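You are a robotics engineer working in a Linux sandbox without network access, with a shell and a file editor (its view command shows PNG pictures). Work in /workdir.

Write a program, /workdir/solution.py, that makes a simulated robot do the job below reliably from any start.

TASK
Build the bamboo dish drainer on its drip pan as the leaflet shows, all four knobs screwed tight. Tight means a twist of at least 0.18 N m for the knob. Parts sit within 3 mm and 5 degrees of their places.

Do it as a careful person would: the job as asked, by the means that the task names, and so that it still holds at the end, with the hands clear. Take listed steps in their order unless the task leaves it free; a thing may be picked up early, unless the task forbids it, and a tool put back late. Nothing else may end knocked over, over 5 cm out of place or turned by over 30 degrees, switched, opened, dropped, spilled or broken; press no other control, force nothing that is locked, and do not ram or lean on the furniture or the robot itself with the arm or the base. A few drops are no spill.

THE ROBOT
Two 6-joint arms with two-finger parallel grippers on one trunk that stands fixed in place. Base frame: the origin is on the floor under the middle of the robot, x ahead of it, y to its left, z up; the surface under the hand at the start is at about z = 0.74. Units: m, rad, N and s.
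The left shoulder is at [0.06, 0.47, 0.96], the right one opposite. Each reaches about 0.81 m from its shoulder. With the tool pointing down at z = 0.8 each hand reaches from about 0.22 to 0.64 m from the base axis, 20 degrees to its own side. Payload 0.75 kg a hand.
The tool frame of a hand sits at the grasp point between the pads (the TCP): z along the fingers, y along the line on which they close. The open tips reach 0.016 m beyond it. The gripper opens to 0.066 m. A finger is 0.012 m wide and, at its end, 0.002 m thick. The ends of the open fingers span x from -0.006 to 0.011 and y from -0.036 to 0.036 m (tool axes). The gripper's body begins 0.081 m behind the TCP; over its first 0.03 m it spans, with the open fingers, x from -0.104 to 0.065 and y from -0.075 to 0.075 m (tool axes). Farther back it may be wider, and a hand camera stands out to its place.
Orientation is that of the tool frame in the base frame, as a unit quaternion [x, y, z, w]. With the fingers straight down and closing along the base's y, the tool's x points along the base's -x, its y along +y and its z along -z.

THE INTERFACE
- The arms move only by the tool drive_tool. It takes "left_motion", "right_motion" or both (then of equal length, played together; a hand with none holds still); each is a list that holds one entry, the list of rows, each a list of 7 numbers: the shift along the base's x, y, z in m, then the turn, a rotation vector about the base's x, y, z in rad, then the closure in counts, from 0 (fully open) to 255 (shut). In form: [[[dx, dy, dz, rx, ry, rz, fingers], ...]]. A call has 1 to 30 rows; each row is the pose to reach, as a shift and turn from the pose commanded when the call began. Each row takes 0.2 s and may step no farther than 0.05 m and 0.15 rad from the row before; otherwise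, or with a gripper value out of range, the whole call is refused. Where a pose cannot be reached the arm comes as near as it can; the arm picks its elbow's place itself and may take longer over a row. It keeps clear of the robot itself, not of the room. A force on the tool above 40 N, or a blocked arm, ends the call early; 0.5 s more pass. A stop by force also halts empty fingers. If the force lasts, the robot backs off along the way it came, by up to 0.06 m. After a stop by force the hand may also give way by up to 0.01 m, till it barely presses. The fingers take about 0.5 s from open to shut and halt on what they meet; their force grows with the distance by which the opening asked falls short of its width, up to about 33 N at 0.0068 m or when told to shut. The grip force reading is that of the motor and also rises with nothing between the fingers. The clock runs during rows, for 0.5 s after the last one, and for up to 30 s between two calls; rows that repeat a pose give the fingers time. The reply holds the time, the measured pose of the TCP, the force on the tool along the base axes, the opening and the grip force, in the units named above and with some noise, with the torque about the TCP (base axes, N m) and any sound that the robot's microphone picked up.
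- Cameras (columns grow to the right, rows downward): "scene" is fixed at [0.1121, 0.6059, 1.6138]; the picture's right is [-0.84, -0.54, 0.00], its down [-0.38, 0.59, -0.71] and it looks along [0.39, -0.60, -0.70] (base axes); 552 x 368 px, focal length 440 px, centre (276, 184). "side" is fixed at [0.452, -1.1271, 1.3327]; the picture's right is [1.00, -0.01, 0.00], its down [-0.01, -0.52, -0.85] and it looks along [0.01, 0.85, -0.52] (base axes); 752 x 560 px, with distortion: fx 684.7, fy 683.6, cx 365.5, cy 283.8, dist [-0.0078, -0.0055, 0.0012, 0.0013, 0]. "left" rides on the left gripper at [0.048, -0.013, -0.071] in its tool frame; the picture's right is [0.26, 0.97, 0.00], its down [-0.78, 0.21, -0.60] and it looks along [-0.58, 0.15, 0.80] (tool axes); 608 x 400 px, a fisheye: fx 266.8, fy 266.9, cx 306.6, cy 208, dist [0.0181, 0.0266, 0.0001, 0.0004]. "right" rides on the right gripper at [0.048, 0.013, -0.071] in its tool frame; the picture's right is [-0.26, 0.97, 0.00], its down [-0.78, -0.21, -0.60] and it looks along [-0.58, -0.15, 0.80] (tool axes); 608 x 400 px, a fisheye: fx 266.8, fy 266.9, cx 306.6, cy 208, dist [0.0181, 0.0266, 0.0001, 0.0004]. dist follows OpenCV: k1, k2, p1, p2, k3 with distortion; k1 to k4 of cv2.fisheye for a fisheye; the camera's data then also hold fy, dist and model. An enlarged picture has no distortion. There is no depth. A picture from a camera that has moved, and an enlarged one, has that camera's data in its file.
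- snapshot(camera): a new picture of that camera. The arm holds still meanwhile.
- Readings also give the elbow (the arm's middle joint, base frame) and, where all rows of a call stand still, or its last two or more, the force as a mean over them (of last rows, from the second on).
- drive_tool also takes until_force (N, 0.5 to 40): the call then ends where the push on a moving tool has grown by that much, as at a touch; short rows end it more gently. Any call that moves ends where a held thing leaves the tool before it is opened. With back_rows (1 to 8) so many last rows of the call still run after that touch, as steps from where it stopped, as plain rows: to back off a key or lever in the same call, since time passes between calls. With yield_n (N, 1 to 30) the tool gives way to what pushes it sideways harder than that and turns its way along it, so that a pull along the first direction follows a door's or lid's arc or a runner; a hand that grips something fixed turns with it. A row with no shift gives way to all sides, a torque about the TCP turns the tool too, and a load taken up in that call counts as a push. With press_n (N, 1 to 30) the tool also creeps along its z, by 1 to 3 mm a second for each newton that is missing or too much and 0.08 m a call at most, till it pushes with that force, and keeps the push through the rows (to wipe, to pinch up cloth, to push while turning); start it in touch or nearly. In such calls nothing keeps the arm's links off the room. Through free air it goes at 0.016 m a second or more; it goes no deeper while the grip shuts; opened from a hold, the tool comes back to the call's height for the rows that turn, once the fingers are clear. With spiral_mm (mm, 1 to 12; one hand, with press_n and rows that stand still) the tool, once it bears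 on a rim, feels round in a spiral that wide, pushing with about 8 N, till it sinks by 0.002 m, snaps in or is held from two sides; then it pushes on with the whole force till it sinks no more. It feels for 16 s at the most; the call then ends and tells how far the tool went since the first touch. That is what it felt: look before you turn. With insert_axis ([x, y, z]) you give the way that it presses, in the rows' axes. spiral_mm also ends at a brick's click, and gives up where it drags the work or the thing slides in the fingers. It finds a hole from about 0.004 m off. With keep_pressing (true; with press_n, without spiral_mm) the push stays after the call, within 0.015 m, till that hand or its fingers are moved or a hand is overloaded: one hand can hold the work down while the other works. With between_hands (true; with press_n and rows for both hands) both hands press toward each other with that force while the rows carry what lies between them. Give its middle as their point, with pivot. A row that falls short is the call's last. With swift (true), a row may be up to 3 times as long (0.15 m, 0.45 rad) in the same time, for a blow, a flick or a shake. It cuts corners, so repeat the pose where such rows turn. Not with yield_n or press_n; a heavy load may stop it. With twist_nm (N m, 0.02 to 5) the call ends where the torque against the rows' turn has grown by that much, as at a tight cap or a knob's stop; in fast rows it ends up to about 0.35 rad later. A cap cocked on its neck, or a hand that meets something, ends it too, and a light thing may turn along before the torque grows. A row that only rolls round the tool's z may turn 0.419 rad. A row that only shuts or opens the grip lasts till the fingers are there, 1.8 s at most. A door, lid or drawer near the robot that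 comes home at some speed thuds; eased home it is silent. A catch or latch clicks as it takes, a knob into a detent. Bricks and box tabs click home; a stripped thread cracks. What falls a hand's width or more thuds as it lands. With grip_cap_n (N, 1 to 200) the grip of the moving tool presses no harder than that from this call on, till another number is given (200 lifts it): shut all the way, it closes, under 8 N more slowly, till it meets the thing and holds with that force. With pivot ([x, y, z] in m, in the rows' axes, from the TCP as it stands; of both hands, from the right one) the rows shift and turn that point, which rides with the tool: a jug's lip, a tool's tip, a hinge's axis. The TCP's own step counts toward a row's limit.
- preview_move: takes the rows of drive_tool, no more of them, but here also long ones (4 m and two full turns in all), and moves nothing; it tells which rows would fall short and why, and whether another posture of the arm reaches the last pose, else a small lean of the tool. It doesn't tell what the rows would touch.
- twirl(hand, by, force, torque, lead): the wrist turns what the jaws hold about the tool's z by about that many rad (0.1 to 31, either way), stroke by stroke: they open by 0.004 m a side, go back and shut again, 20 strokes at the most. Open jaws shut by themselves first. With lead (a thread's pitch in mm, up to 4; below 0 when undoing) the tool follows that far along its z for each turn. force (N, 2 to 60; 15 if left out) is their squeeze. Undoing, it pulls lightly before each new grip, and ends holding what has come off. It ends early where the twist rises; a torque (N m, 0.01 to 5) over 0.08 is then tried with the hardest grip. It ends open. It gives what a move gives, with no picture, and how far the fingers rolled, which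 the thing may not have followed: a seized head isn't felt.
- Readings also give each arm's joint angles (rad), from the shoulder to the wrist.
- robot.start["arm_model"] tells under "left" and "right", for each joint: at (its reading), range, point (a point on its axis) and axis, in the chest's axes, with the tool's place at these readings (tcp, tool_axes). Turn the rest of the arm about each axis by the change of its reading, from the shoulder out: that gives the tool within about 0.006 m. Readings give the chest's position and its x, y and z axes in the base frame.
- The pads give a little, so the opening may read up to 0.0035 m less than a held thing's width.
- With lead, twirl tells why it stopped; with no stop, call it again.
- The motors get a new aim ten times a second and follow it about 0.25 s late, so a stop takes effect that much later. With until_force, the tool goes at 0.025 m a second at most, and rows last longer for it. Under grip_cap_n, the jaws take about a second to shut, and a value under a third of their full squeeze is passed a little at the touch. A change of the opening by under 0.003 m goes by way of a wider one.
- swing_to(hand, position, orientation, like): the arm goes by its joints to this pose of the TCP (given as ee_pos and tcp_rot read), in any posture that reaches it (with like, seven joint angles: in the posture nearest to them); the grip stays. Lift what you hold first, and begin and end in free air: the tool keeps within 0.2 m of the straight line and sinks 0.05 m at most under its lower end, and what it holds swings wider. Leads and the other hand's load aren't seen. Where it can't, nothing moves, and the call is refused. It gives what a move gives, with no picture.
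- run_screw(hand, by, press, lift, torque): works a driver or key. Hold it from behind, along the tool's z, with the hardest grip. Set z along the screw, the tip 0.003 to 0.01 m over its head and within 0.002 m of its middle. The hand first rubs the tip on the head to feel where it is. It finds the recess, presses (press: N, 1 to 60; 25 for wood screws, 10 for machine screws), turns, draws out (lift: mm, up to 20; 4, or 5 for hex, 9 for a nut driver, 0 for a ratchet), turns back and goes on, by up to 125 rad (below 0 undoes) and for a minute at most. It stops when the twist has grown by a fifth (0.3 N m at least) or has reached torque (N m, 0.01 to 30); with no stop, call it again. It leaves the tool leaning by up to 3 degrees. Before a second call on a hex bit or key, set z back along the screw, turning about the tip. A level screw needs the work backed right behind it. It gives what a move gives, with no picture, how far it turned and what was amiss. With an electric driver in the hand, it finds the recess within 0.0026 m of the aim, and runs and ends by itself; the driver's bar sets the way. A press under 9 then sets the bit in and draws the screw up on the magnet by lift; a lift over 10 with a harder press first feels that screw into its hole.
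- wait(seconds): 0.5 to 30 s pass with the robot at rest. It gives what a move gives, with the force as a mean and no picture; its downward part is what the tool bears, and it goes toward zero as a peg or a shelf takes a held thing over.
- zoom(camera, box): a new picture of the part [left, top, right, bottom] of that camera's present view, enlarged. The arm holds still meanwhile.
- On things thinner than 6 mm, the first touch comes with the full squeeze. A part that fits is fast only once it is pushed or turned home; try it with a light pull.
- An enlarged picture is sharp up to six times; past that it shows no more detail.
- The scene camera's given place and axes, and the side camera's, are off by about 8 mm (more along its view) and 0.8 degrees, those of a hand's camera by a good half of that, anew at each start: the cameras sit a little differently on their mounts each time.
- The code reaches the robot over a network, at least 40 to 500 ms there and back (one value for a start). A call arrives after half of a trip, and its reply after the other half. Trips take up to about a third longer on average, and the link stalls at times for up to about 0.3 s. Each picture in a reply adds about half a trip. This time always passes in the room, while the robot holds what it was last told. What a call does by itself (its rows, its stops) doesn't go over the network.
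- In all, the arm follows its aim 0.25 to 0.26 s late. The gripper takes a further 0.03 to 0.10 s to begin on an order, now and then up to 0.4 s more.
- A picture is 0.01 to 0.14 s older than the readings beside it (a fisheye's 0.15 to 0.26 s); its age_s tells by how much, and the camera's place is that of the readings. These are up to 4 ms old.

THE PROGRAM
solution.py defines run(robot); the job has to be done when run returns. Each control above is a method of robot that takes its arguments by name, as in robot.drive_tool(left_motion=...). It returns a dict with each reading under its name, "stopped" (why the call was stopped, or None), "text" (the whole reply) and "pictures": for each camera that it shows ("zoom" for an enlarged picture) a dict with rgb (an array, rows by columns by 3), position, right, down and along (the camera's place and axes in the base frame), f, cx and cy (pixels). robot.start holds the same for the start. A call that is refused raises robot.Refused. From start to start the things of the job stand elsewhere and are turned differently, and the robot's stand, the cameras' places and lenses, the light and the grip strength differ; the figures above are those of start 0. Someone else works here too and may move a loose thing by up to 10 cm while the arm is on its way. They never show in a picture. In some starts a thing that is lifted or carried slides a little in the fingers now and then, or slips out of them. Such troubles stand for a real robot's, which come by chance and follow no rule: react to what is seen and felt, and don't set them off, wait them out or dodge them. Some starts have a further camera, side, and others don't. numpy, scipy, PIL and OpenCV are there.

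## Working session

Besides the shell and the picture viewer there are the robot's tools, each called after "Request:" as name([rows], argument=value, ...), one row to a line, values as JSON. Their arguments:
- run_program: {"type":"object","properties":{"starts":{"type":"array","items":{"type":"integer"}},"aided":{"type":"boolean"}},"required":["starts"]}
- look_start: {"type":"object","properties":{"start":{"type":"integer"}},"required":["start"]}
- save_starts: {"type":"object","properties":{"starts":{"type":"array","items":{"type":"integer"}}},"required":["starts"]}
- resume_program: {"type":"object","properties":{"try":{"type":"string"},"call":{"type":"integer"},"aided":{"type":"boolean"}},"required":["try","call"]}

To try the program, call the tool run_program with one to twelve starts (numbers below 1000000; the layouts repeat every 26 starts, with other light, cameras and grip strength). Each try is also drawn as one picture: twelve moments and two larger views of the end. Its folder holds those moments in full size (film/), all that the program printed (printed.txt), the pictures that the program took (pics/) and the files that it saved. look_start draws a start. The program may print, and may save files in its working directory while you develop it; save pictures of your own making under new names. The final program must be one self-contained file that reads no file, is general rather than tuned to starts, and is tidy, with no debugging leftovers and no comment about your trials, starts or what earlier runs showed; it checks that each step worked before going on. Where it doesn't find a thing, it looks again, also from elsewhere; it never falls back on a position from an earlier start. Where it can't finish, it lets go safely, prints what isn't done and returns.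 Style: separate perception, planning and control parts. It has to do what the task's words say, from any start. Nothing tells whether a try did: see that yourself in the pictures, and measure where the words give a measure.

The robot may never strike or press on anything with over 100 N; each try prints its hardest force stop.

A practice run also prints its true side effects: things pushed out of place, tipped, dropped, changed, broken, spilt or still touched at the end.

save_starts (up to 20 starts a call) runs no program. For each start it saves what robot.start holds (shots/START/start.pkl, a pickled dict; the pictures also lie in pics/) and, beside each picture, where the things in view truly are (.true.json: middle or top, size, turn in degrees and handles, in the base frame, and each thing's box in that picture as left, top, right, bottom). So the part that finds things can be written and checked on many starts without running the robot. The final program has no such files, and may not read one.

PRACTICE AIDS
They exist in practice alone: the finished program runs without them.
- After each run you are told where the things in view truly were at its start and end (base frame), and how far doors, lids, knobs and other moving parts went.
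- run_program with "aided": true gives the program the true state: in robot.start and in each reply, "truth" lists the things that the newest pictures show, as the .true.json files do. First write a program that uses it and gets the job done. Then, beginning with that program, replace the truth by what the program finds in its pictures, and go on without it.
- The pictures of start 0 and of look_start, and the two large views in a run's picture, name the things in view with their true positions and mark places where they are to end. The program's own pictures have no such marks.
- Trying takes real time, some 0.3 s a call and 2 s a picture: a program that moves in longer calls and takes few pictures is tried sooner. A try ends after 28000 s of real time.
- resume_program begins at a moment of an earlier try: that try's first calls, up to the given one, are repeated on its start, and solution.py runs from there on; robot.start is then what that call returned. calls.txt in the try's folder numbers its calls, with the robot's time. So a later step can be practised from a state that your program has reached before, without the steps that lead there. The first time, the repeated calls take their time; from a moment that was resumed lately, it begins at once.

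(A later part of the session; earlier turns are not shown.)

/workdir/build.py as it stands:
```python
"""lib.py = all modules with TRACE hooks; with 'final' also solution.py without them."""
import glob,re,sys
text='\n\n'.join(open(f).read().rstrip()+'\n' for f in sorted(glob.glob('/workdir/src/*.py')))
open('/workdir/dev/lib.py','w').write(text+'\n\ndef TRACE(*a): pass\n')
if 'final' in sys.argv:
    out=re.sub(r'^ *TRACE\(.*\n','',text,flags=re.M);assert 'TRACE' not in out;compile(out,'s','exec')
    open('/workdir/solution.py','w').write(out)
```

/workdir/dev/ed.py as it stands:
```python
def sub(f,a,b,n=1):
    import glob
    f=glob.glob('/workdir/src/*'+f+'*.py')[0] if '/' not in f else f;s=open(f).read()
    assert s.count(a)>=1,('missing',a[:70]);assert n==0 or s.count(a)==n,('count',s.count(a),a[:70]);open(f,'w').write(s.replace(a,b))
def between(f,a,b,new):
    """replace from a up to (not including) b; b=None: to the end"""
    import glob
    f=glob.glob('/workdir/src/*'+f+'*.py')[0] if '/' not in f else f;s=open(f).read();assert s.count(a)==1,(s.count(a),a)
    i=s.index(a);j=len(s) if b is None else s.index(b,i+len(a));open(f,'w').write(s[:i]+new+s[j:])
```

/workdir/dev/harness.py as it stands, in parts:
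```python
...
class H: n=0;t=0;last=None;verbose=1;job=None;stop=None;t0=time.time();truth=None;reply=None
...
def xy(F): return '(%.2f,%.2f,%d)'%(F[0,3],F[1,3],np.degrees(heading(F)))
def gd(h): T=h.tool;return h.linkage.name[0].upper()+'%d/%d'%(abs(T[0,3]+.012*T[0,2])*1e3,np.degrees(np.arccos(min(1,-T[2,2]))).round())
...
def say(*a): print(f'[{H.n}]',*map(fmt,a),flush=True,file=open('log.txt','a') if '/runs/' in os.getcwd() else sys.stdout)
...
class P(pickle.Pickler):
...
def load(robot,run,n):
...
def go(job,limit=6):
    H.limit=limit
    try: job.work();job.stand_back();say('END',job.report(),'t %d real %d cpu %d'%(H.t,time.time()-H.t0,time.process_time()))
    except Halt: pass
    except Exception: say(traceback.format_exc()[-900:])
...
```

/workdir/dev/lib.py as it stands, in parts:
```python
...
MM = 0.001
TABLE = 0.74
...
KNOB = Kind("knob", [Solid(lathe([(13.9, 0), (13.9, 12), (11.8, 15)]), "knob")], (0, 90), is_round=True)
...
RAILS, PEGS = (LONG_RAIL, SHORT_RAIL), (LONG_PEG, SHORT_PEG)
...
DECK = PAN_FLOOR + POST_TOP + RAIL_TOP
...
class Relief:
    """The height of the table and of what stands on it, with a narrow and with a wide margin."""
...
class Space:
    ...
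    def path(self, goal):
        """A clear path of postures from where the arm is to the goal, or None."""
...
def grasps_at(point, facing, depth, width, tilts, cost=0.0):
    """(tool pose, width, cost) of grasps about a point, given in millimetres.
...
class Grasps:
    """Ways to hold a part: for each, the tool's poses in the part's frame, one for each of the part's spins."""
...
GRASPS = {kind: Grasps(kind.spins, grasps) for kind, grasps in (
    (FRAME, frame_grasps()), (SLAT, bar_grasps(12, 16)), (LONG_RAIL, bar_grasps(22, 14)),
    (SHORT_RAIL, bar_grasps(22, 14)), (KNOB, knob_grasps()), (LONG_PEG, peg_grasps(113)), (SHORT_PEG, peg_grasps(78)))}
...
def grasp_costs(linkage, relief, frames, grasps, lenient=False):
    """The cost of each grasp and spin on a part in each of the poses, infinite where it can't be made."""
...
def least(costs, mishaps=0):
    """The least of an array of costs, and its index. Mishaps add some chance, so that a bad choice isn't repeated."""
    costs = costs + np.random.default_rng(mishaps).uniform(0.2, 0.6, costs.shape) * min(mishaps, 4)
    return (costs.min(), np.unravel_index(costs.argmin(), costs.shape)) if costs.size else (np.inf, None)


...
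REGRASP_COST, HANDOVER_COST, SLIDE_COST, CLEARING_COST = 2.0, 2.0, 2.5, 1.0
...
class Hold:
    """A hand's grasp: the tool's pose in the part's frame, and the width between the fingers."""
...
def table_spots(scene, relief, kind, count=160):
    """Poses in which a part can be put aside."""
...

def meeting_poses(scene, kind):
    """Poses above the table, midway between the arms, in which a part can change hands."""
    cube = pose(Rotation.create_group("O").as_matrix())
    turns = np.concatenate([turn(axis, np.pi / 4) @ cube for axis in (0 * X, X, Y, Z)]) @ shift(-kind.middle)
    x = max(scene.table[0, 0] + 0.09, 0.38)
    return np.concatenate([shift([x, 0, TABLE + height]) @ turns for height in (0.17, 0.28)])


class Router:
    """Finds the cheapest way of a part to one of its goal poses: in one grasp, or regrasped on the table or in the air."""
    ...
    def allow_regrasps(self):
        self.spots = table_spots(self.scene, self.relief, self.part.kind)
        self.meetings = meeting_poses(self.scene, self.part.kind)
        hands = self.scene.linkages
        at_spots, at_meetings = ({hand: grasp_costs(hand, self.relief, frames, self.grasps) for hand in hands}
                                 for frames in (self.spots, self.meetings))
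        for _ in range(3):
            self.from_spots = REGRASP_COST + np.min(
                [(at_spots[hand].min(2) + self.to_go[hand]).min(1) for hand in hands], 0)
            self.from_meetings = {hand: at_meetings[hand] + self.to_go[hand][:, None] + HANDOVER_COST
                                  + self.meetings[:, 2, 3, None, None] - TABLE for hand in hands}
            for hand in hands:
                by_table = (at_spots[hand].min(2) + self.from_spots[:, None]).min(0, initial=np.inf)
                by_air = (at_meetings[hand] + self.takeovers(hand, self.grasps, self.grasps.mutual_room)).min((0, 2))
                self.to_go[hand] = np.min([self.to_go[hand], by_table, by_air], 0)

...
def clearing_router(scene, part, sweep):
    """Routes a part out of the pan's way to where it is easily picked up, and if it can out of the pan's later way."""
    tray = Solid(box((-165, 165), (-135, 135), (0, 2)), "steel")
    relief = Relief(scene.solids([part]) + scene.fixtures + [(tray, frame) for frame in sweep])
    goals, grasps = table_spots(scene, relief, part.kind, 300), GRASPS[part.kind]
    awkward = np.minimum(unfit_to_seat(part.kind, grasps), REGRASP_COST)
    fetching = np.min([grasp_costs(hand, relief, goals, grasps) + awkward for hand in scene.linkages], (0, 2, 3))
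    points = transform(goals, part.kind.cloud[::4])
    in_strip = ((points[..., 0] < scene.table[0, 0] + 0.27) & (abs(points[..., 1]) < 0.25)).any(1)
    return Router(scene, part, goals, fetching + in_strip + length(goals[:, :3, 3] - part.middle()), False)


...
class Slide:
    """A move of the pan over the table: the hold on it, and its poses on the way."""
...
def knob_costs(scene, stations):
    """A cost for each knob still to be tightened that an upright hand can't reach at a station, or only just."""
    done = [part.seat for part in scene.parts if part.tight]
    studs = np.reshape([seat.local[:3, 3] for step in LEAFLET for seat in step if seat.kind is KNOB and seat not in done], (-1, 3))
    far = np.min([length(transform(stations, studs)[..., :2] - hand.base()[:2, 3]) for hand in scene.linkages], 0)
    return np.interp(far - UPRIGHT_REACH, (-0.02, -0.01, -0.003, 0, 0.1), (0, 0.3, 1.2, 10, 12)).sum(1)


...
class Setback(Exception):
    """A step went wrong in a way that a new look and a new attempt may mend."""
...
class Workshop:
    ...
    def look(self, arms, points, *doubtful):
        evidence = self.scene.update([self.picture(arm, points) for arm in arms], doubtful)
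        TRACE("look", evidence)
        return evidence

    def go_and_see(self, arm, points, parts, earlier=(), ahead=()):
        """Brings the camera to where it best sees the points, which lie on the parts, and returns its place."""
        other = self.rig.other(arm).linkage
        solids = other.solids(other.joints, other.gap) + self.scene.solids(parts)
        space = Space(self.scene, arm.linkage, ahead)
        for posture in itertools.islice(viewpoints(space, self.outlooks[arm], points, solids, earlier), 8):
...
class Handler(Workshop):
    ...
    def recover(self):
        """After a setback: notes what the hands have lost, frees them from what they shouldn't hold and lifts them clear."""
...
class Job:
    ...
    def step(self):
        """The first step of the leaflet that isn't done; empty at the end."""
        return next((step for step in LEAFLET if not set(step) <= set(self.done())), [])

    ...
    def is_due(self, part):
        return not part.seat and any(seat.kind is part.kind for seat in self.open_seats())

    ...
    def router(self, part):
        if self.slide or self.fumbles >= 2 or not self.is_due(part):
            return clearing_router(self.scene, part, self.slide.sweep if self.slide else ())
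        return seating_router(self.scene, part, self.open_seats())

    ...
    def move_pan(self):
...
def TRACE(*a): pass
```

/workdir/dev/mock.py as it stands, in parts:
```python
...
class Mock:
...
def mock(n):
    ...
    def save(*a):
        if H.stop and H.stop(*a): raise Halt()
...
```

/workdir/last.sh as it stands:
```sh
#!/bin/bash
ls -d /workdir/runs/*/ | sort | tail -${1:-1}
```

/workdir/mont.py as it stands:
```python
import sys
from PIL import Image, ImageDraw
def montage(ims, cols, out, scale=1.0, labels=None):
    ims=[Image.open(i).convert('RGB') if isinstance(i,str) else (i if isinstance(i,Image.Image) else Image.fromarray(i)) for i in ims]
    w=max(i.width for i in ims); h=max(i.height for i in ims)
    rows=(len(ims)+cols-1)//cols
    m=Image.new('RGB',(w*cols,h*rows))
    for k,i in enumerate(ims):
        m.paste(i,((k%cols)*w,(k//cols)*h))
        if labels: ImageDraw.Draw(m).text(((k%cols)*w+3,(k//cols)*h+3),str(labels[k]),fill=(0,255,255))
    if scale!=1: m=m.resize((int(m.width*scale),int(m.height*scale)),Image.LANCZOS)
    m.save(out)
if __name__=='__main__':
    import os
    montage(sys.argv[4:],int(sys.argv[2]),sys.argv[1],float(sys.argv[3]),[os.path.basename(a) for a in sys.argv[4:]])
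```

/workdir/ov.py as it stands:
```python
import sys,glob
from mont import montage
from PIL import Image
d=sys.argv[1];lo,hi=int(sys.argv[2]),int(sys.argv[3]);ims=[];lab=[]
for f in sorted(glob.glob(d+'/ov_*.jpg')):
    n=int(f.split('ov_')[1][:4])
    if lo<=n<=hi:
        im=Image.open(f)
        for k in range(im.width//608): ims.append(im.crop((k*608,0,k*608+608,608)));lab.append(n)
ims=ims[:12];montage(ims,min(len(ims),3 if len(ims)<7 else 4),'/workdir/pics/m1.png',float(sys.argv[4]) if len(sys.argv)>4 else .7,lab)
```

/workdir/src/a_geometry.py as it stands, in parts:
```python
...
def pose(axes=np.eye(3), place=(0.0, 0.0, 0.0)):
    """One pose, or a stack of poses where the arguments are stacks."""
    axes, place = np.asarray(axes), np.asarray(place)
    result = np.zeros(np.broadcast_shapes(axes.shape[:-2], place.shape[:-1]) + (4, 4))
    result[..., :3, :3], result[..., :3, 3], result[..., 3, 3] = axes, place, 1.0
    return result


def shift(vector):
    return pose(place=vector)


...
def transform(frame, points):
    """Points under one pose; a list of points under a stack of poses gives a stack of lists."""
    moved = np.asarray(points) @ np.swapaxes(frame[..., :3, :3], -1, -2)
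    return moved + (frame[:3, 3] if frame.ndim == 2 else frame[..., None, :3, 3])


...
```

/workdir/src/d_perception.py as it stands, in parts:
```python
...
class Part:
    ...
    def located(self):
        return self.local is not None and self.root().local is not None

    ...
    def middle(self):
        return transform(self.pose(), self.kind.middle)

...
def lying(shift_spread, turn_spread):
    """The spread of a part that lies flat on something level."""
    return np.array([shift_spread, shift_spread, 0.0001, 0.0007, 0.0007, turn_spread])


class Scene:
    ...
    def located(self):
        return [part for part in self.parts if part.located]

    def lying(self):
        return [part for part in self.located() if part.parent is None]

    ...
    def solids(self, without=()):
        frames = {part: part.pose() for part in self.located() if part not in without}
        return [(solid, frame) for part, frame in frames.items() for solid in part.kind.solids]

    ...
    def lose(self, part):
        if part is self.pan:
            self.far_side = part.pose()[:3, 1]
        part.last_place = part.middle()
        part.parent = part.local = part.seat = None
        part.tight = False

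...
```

```bash
cd /workdir/dev && cat >> tools.py <<'E'
def top(s,title='',S=700):
    im=np.full((int(.75*S),int(1.6*S),3),255,np.uint8);P=lambda p:np.int32(np.c_[(.7-p[:,1])*S,(.95-p[:,0])*S])
    lo,hi=s.table;cv2.polylines(im,[P(np.array([lo,(lo[0],hi[1]),hi,(hi[0],lo[1])]))],True,(150,150,150))
    col=dict(bamboo=(200,170,0),rail=(160,60,20),knob=(90,0,90),block=(255,150,60),steel=(170,200,220),hole=(0,0,0),robot=(90,90,90))
    for so,F in sorted(s.solids()+s.fixtures,key=lambda x:transform(x[1],x[0].corners)[:,2].max()): cv2.fillConvexPoly(im,cv2.convexHull(P(transform(F,so.corners))),col[so.material])
    for l in s.linkages:
        for r in(.578,.7): cv2.circle(im,tuple(P(l.shoulder[None])[0].tolist()),int(r*S),(0,180,0))
    cv2.putText(im,title,(5,25),0,.8,(0,0,0));return im
E
cat > m2.py <<'E'
from mock import *
job=mock(sys.argv[1]);s=job.scene;Image.fromarray(top(s)).save('../pics/m1.png')
for p in s.parts:
    if job.is_due(p):
        r=job.router(p);r.allow_regrasps();print(p,p.middle(),[grasp_costs(l,r.relief,p.pose()[None],r.grasps)[0].min(1) for l in s.linkages],r.to_go,len(r.spots))
E
timeout 200 python3 m2.py 3 | cut -c1-600
```

```text
3 calls 474 pics 184 t 896 cpu 69 FAIL  knob:L0/0>(0.39,0.27,71) knob:L0/18>(0.44,0.29,-8) thre:R0/0>(0.48,-0.57,-33) slat:L32/12>(0.50,0.37,-2) slat:L27/12>(0.55,0.48,-176) SLIDER72/12(0.42,-0.00,-90) end :R85/45 end :R12/90>(0.50,-0.18,-14) end :R85/45 slat:L0/0 slat:L2/12 slat:L2/12 slat:L2/24 slat:L0/0>(0.53,0.26,23) slat:L2/24 thre:R0/0 four:L28/24 knob:L0/0@l knob:L0/0@l SLIDER81/12(0.43,-0.02,-93) SLIDER40/0(0.42,-0.03,-90) SLIDEL80/0(0.43,-0.05,-87) SLIDER40/0(0.42,-0.05,-90) SLIDEL80/0(0.43,-0.06,-87) SLIDER0/0(0.42,-0.06,-90) SLIDER40/0(0.43,-0.05,-93) SLIDER80/0(0.42,-0.06,-90) SLID
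knob [0.549 0.326 0.748] [array([inf, inf, inf, inf, inf, inf, inf, inf, inf, inf, inf, inf]), array([0.028, 0.028, 0.067, 0.066, 0.223, 0.222,   inf,   inf,   inf,   inf,   inf,   inf])] {<lib.Linkage object at 0x7f938e902900>: array([0.001, 0.001, 2.066, 2.066, 2.216, 2.216,   inf,   inf,   inf,   inf,   inf,   inf]), <lib.Linkage object at 0x7f938e565590>: array([  inf,   inf,   inf,   inf,   inf,   inf, 5.052, 5.052, 4.534, 4.537, 2.942, 2.964])} 160
knob [0.395 0.27  0.747] [array([inf, inf, inf, inf, inf, inf, inf, inf, inf, inf, inf, inf]), array([0.018, 0.018, 0.054, 0.053, 0.203, 0.203,   inf,   inf,   inf,   inf,   inf,   inf])] {<lib.Linkage object at 0x7f938e902900>: array([0.001, 0.001, 2.066, 2.066, 2.216, 2.216,   inf,   inf,   inf,   inf,   inf,   inf]), <lib.Linkage object at 0x7f938e565590>: array([  inf,   inf,   inf,   inf,   inf,   inf, 5.052, 5.052, 4.534, 4.537, 2.942, 2.964])} 160
```

View /workdir/pics/m1.png

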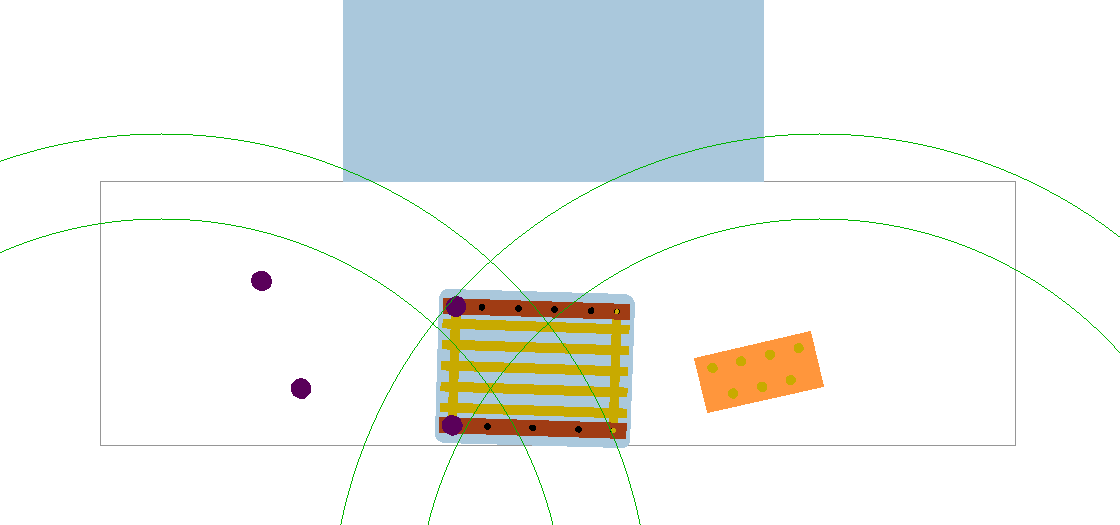

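```bash
cd /workdir && cat > /tmp/e2.py <<'E'
import sys; sys.path.insert(0,'/workdir/dev')
from ed import *
sub('f_','''def meeting_poses''','''def rail_spots(scene, kind):
    """Poses in which a knob can wait on a fitted rail for the other hand."""
    rails = [part for part in scene.parts if part.seat and part.kind in RAILS and kind is KNOB]
    return np.reshape([scene.pan.pose() @ shift([x * MM, rail.local[1, 3], DECK * MM])
                       for rail in rails for x in range(-70, 71, 10)], (-1, 4, 4))


def meeting_poses''')
sub('f_','''        self.spots = table_spots(self.scene, self.relief, self.part.kind)
        self.meetings = meeting_poses(self.scene, self.part.kind)
        hands = self.scene.linkages
''','''        hands, kind = self.scene.linkages, self.part.kind
        self.spots = np.concatenate([table_spots(self.scene, self.relief, kind), rail_spots(self.scene, kind)])
        self.meetings = meeting_poses(self.scene, kind)
''')
sub('f_','''            self.from_spots = REGRASP_COST + np.min(''','''            self.from_spots = REGRASP_COST + 3 * (self.spots[:, 2, 3] - TABLE) + np.min(''')
sub('f_','''    return Router(scene, part, goals, fetching + in_strip +''','''    sides = [np.sign(each.middle()[1]) for each in scene.located() if each.kind is part.kind is KNOB and each is not part]
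    crowded = np.sign(goals[:, 1, 3]) * sum(sides) > 0
    return Router(scene, part, goals, fetching + in_strip + crowded +''')
sub('f_','(0, 0.3, 1.2, 10, 12)','(0, 0.3, 1.2, 10, 15)')
sub('h_','''        TRACE("look", evidence)
        return evidence

    def go_and_see''','''        TRACE("look", evidence)
        for part in self.scene.lying():
            if part.kind in GRASPS and evidence[part].points >= 25 and evidence[part].share < 0.2:
                self.scene.lose(part)
                raise Setback(f"a {part} is not where it was")
        return evidence

    def go_and_see''')
E
python3 /tmp/e2.py && python3 build.py && ls runs/019_start2/*.pkl | tail -5; cat solution.py | head -40; tail -5 runs/019_start2/log.txt
```

```text
runs/019_start2/state_348.pkl
runs/019_start2/state_362.pkl
runs/019_start2/state_378.pkl
runs/019_start2/state_392.pkl
runs/019_start2/state_407.pkl
import sys; sys.path.insert(0,'/workdir/dev')
from harness import *
def run(robot):
    job=begin(robot);h=job.hands;S=job.scene;arm=h.arms[0];L=arm.linkage;save('begun')
    def tr(): h.rig.call('snapshot',camera='scene');say('truth',[(t['centre'],t['yaw']) for t in H.truth if t['name']=='drip pan'])
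    def best(g):
        G=Grasps(np.eye(4)[None],g);c,i=least(grasp_costs(L,Relief([]),S.pan.pose()[None],G)[0]);return Hold(L,G.tools[i],G.widths[i[0]])
    rim=grasps_at((0,-107.5,10),np.eye(4),4,4,range(-36,37,12));sock=sum((grasps_at((115,-85,21),f,6,30,(0,20,36)) for f in KNOB.spins),[])
    for g,d in ((rim,(-.055,0)),(rim,(.05,0)),(sock,(-.05,0))):
        try:
            hold=best(g);say(gd(hold));h.slide(hold,shift(np.outer(np.linspace(0,1,9),[*d,0]))@S.pan.pose());tr()
        except Setback as s: say(s);h.recover()
        except Exception: say(traceback.format_exc()[-600:])
[403]    lined up [1.1 -0.7 19.0 1.0 0.5 -6.0]
[406]    look pa:105/97 ra:260/81 fr:84/87 sl:13/100 sl:33/38 sl:32/0 kn:17/100 kn:212/85
[406]    moved in hand [-0.5 0.3 0.3 6.1 -18.1 0.1] doubt 0.3069
[407]    lined up [0.1 0.5 13.2 1.4 5.6 1.6]
[407] SAVED lined
```

```bash
cd /workdir && cat > solution.py <<'E'
import sys; sys.path.insert(0,'/workdir/dev')
from harness import *
def run(robot):
    job,_=load(robot,'019_start2',407);h=job.hands;S=job.scene
    job.inspected_for=job.step()
    H.stop=lambda n,e: n=='step' and sum(p.tight for p in S.parts)>=2
    go(job,4)
    say('pan',xy(S.pan.pose()))
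    for L,x,d in ((S.linkages[0],0,(0,.09)),(S.linkages[1],80,(0,.07))):
        try:
            sweep=shift(np.outer(np.linspace(0,1,9),[*d,0]))@S.pan.pose()
            G=Grasps(np.eye(4)[None],grasps_at((-x,-85,DECK-7),np.eye(4),7,22,range(-48,49,12)));c,i=least(grasp_costs(L,Relief([]),sweep[::8],G).max(0))
            hold=Hold(L,G.tools[i],G.widths[i[0]]);say('TEST',c,gd(hold));job.slide=Slide(hold,sweep)
            while job.slide and np.isfinite(c): job.move_pan()
        except Setback as s: say('SETBACK',s);h.recover()
        except Exception: say(traceback.format_exc()[-600:])
    job.slide=None;H.stop=None
    go(job,6)
E
```

```text
(no output)
```

Request:
resume_program(try="019_start2", call=407, aided=true)

```text
start 2: the program crashed; ended at 1087 s after 175 calls; force stops 0; side effects: none; picture: runs/028_start2/film.png
truly, at the start (base frame, m): drip pan middle [0.541, -0.16, 0.753], turned -96.0 degrees; end frame middle [0.554, -0.39, 0.75], turned -94.0 degrees; end frame middle [0.618, -0.562, 0.75], turned -91.0 degrees; slat middle [0.523, 0.027, 0.748], turned -3.0 degrees; slat middle [0.506, 0.07, 0.748], turned 0.0 degrees; slat middle [0.514, 0.108, 0.748], turned 4.0 degrees; slat middle [0.509, 0.153, 0.748], turned -3.0 degrees; slat middle [0.503, 0.195, 0.748], turned 2.0 degrees; four-peg rail middle [0.413, 0.328, 0.747], turned 18.0 degrees; long peg middle [0.385, -0.41, 0.803], turned -97.0 degrees; long peg middle [0.38, -0.451, 0.803], turned -97.0 degrees; long peg middle [0.375, -0.493, 0.803], turned -97.0 degrees; long peg middle [0.37, -0.535, 0.803], turned -97.0 degrees; three-peg rail middle [0.333, -0.074, 0.747], turned -92.0 degrees; short peg middle [0.341, -0.425, 0.786], turned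 -97.0 degrees; short peg middle [0.336, -0.467, 0.786], turned -97.0 degrees
truly, at the end (base frame, m): drip pan middle [0.449, 0.014, 0.753], turned -97.0 degrees; end frame middle [0.463, 0.125, 0.801], turned 83.0 degrees; end frame middle [0.434, -0.103, 0.801], turned -97.0 degrees; slat middle [0.419, 0.015, 0.794], turned 83.0 degrees; slat middle [0.448, 0.012, 0.794], turned 83.0 degrees; slat middle [0.389, 0.019, 0.794], turned -97.0 degrees; slat middle [0.421, 0.017, 0.81], turned -98.0 degrees; slat middle [0.508, 0.004, 0.794], turned -98.0 degrees; four-peg rail middle [0.365, 0.019, 0.84], turned 83.0 degrees; long peg middle [0.385, -0.41, 0.803], turned -97.0 degrees; long peg middle [0.38, -0.451, 0.803], turned -97.0 degrees; long peg middle [0.375, -0.493, 0.803], turned -97.0 degrees; long peg middle [0.37, -0.535, 0.803], turned -97.0 degrees; three-peg rail middle [0.562, 0.0, 0.813], turned -82.0 degrees; short peg middle [0.341, -0.425, 0.786], turned -97.0 degrees; short peg middle [0.336, -0.467, 0.786], turned -97.0 degrees
Traceback (most recent call last):
  File "solution.py", line 8, in run
    say('pan',xy(S.pan.pose()))
              ~~^^^^^^^^^^^^^^
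  File "/workdir/dev/harness.py", line 8, in xy
    def xy(F): return '(%.2f,%.2f,%d)'%(F[0,3],F[1,3],np.degrees(heading(F)))
                                        ~^^^^^
TypeError: 'NoneType' object is not subscriptable
```

```bash
cd /workdir; d=$(./last.sh); echo $d; grep -E "OP|SETBACK|END|TEST|pan off|behind|Error|inspected|pan " $d/log.txt | cut -c1-170 | head -90
```

```text
/workdir/runs/028_start2/
[407] OP leg knob (0.36,0.03,69) ('(0.36,0.03,23)', 3, None) t 0 real 0 cpu 0
[427] OP screw knob (0.36,0.03,23) left t 706 real 54 cpu 2
[445]     recapture drip pan 286/41
[455]     recapture drip pan 944/11
[458]     recapture drip pan 1073/7
[461]     recapture drip pan 1198/5
[461] SETBACK the drip pan is not where it was
[502] SETBACK some parts are nowhere to be seen
[542] SETBACK some parts are nowhere to be seen
[582] SETBACK some parts are nowhere to be seen
```

View /workdir/runs/028_start2/film.png

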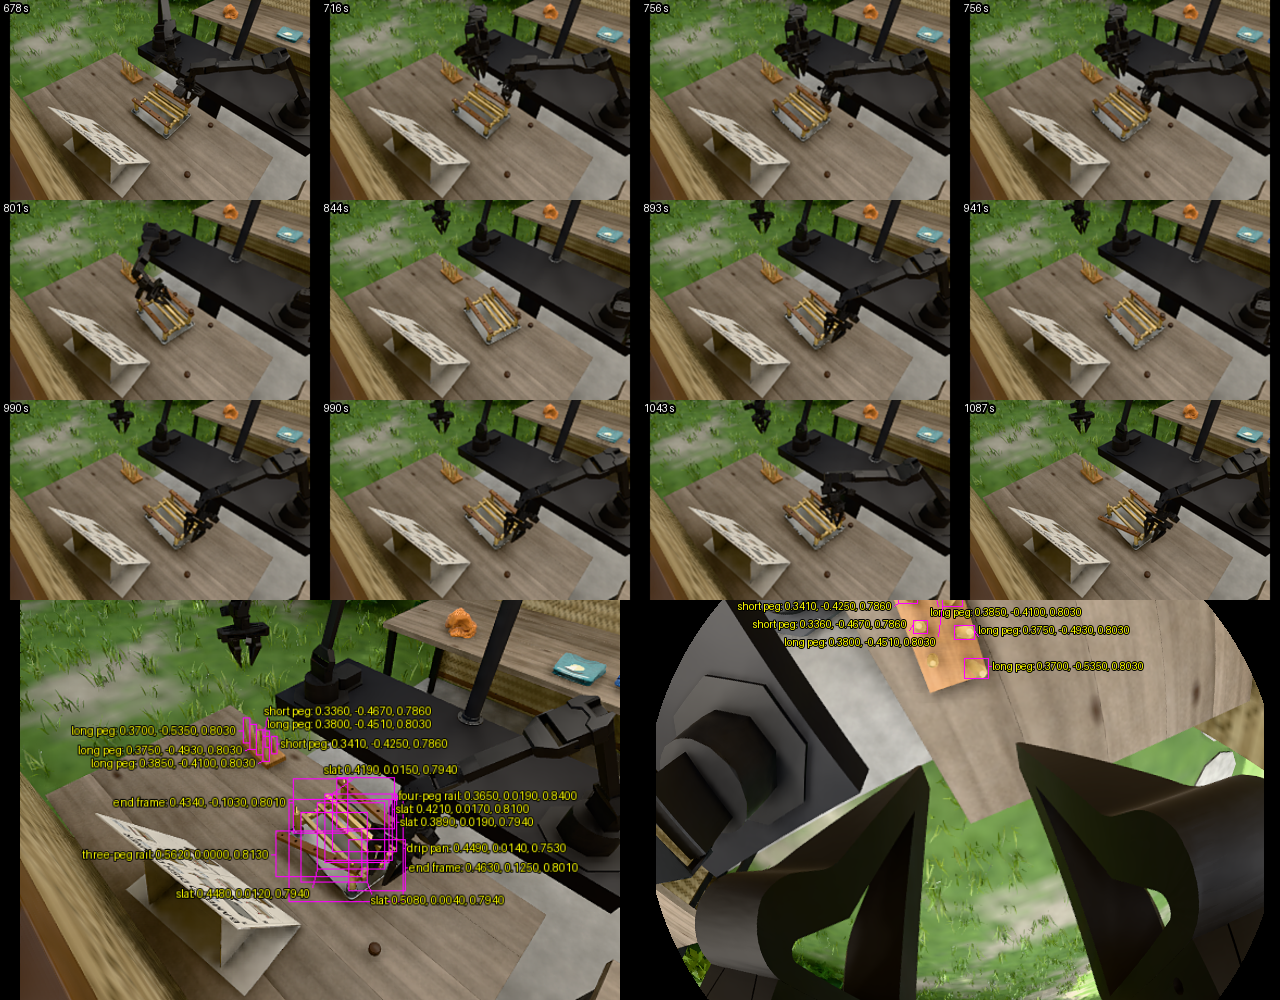

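```bash
cd /workdir && sed -n 1,48p runs/028_start2/log.txt | cut -c1-190; python3 ov.py runs/028_start2 407 462 .5
```

```text
[407] SAVED step
[407] OP leg knob (0.36,0.03,69) ('(0.36,0.03,23)', 3, None) t 0 real 0 cpu 0
[411]    look pa:158/100 ra:220/96 fr:84/88 sl:40/100 sl:82/67 sl:52/39 sl:14/0 kn:30/97 kn:169/73
[411]    sighted: in hand [0.3 -0.8 -0.7 13.1 9.7 -1.6] doubt 0.34 off [-0.3 2.8 27.9]
[415]    look pa:153/93 ra:292/94 fr:145/69 sl:116/83 sl:109/47 sl:51/56 sl:14/0 kn:53/100 kn:209/87
[415]    sighted: in hand [-0.4 -0.1 0.3 -20.9 -13.0 -2.9] doubt 0.23 off [0.6 -0.1 28.0]
[415] SAVED lined
[417]    lowered to 15.5 [0.2 -0.6 15.7] [4.3 -6.2 -0.5]
[418]    lowered to 14.5 [-0.5 0.3 13.6] [3.4 -5.7 -0.3]
[419]    lowered to 14 [-0.2 0.4 13.7] [-0.7 1.5 0.4]
[420]    lowered to 8 [0.6 -1.2 9.8] [3.3 -4.3 2.6]
[421]    lowered to 3.5 [0.9 -0.6 5.9] [2.6 -4.3 8.1]
[423]    look pa:144/72 ra:251/92 fr:101/76 sl:121/80 sl:119/43 sl:66/50 sl:26/0 kn:47/100 kn:168/81
[423]    sighted: in hand [-0.2 0.2 0.2 -21.4 -12.1 5.3] doubt 0.32 off [0.4 -0.0 5.7]
[427]    look pa:158/74 ra:287/92 fr:114/69 sl:125/81 sl:177/46 sl:69/38 sl:15/0 kn:47/100 kn:261/81
[427]    seated knob [0.2 0.2 5.6] [5.5 -4.3]
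[427] SAVED step
[427] OP screw knob (0.36,0.03,23) left t 706 real 54 cpu 2
[431]    look ra:52/64 fr:43/75 sl:121/99 sl:20/64
[434]    stroke False False 0.04545 0.0259 2.892 [0.1 0.1 5.0] [-1.0 -1.3 21.7] [-5.1 7.1 -0.6]
[436]    look ra:37/73 fr:35/66 sl:112/99 sl:18/64
[439]    stroke False False 0.01073 0.0259 2.886 [0.0 -0.0 5.0] [-1.1 0.6 18.2] [-4.5 5.7 0.5]
[441]    look ra:40/78 fr:38/57 sl:115/100 sl:20/64
[443]    stroke False False 0.03193 0.0259 2.879 [-0.0 -0.4 5.0] [-1.4 -1.7 19.9] [-1.3 2.2 1.1]
[445]     recapture drip pan 286/41
[445]    look ra:37/0 fr:31/55 sl:120/57 sl:93/99
[451]    stroke False False 0.01863 0 2.888 [-0.2 -2.7 5.0] [6.7 9.6 17.9] [-4.4 5.7 -0.3]
[455]     recapture drip pan 944/11
[455]     recapture knob 128/0
[455]    look pa:40/13 ra:258/0 fr:110/2 sl:273/13 sl:83/38 kn:51/100 kn:128/0
[455]    seated knob [-0.3 -2.5 5.0] [1.8 4.5]
[458]     recapture drip pan 1073/7
[458]     recapture knob 223/0
[458]    look pa:62/7 ra:303/0 fr:133/0 sl:226/0 sl:84/59 kn:138/63 kn:223/0
[458]    seated knob [-0.4 -2.5 5.0] [2.2 4.3]
[461]     recapture drip pan 1198/5
[461]     recapture knob 197/0
[461]    look pa:125/2 ra:280/0 fr:104/0 sl:86/0 sl:102/18 sl:97/0 sl:56/1 kn:90/41 kn:196/0
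[461]    seated knob [-0.4 -2.5 5.0] [2.2 4.2]
[461] SETBACK the drip pan is not where it was
[461] SAVED step
[466]    look kn:17/100 kn:43/100 kn:62/100
[470]    look bl:37/94 pe:16/91 pe:18/92 pe:15/95 pe:15/84
[474]    look bl:60/95 kn:61/100 pe:14/78 pe:19/93 pe:23/100 pe:26/83 pe:22/93 pe:24/100
[479]    look bl:16/95 kn:18/94 kn:37/100 kn:38/51 pe:12/100
[484]    look kn:34/100 kn:20/100 kn:13/100
[489]    look bl:13/100
[493]    look bl:48/100 kn:12/100 pe:19/96 pe:13/94 pe:13/93
```

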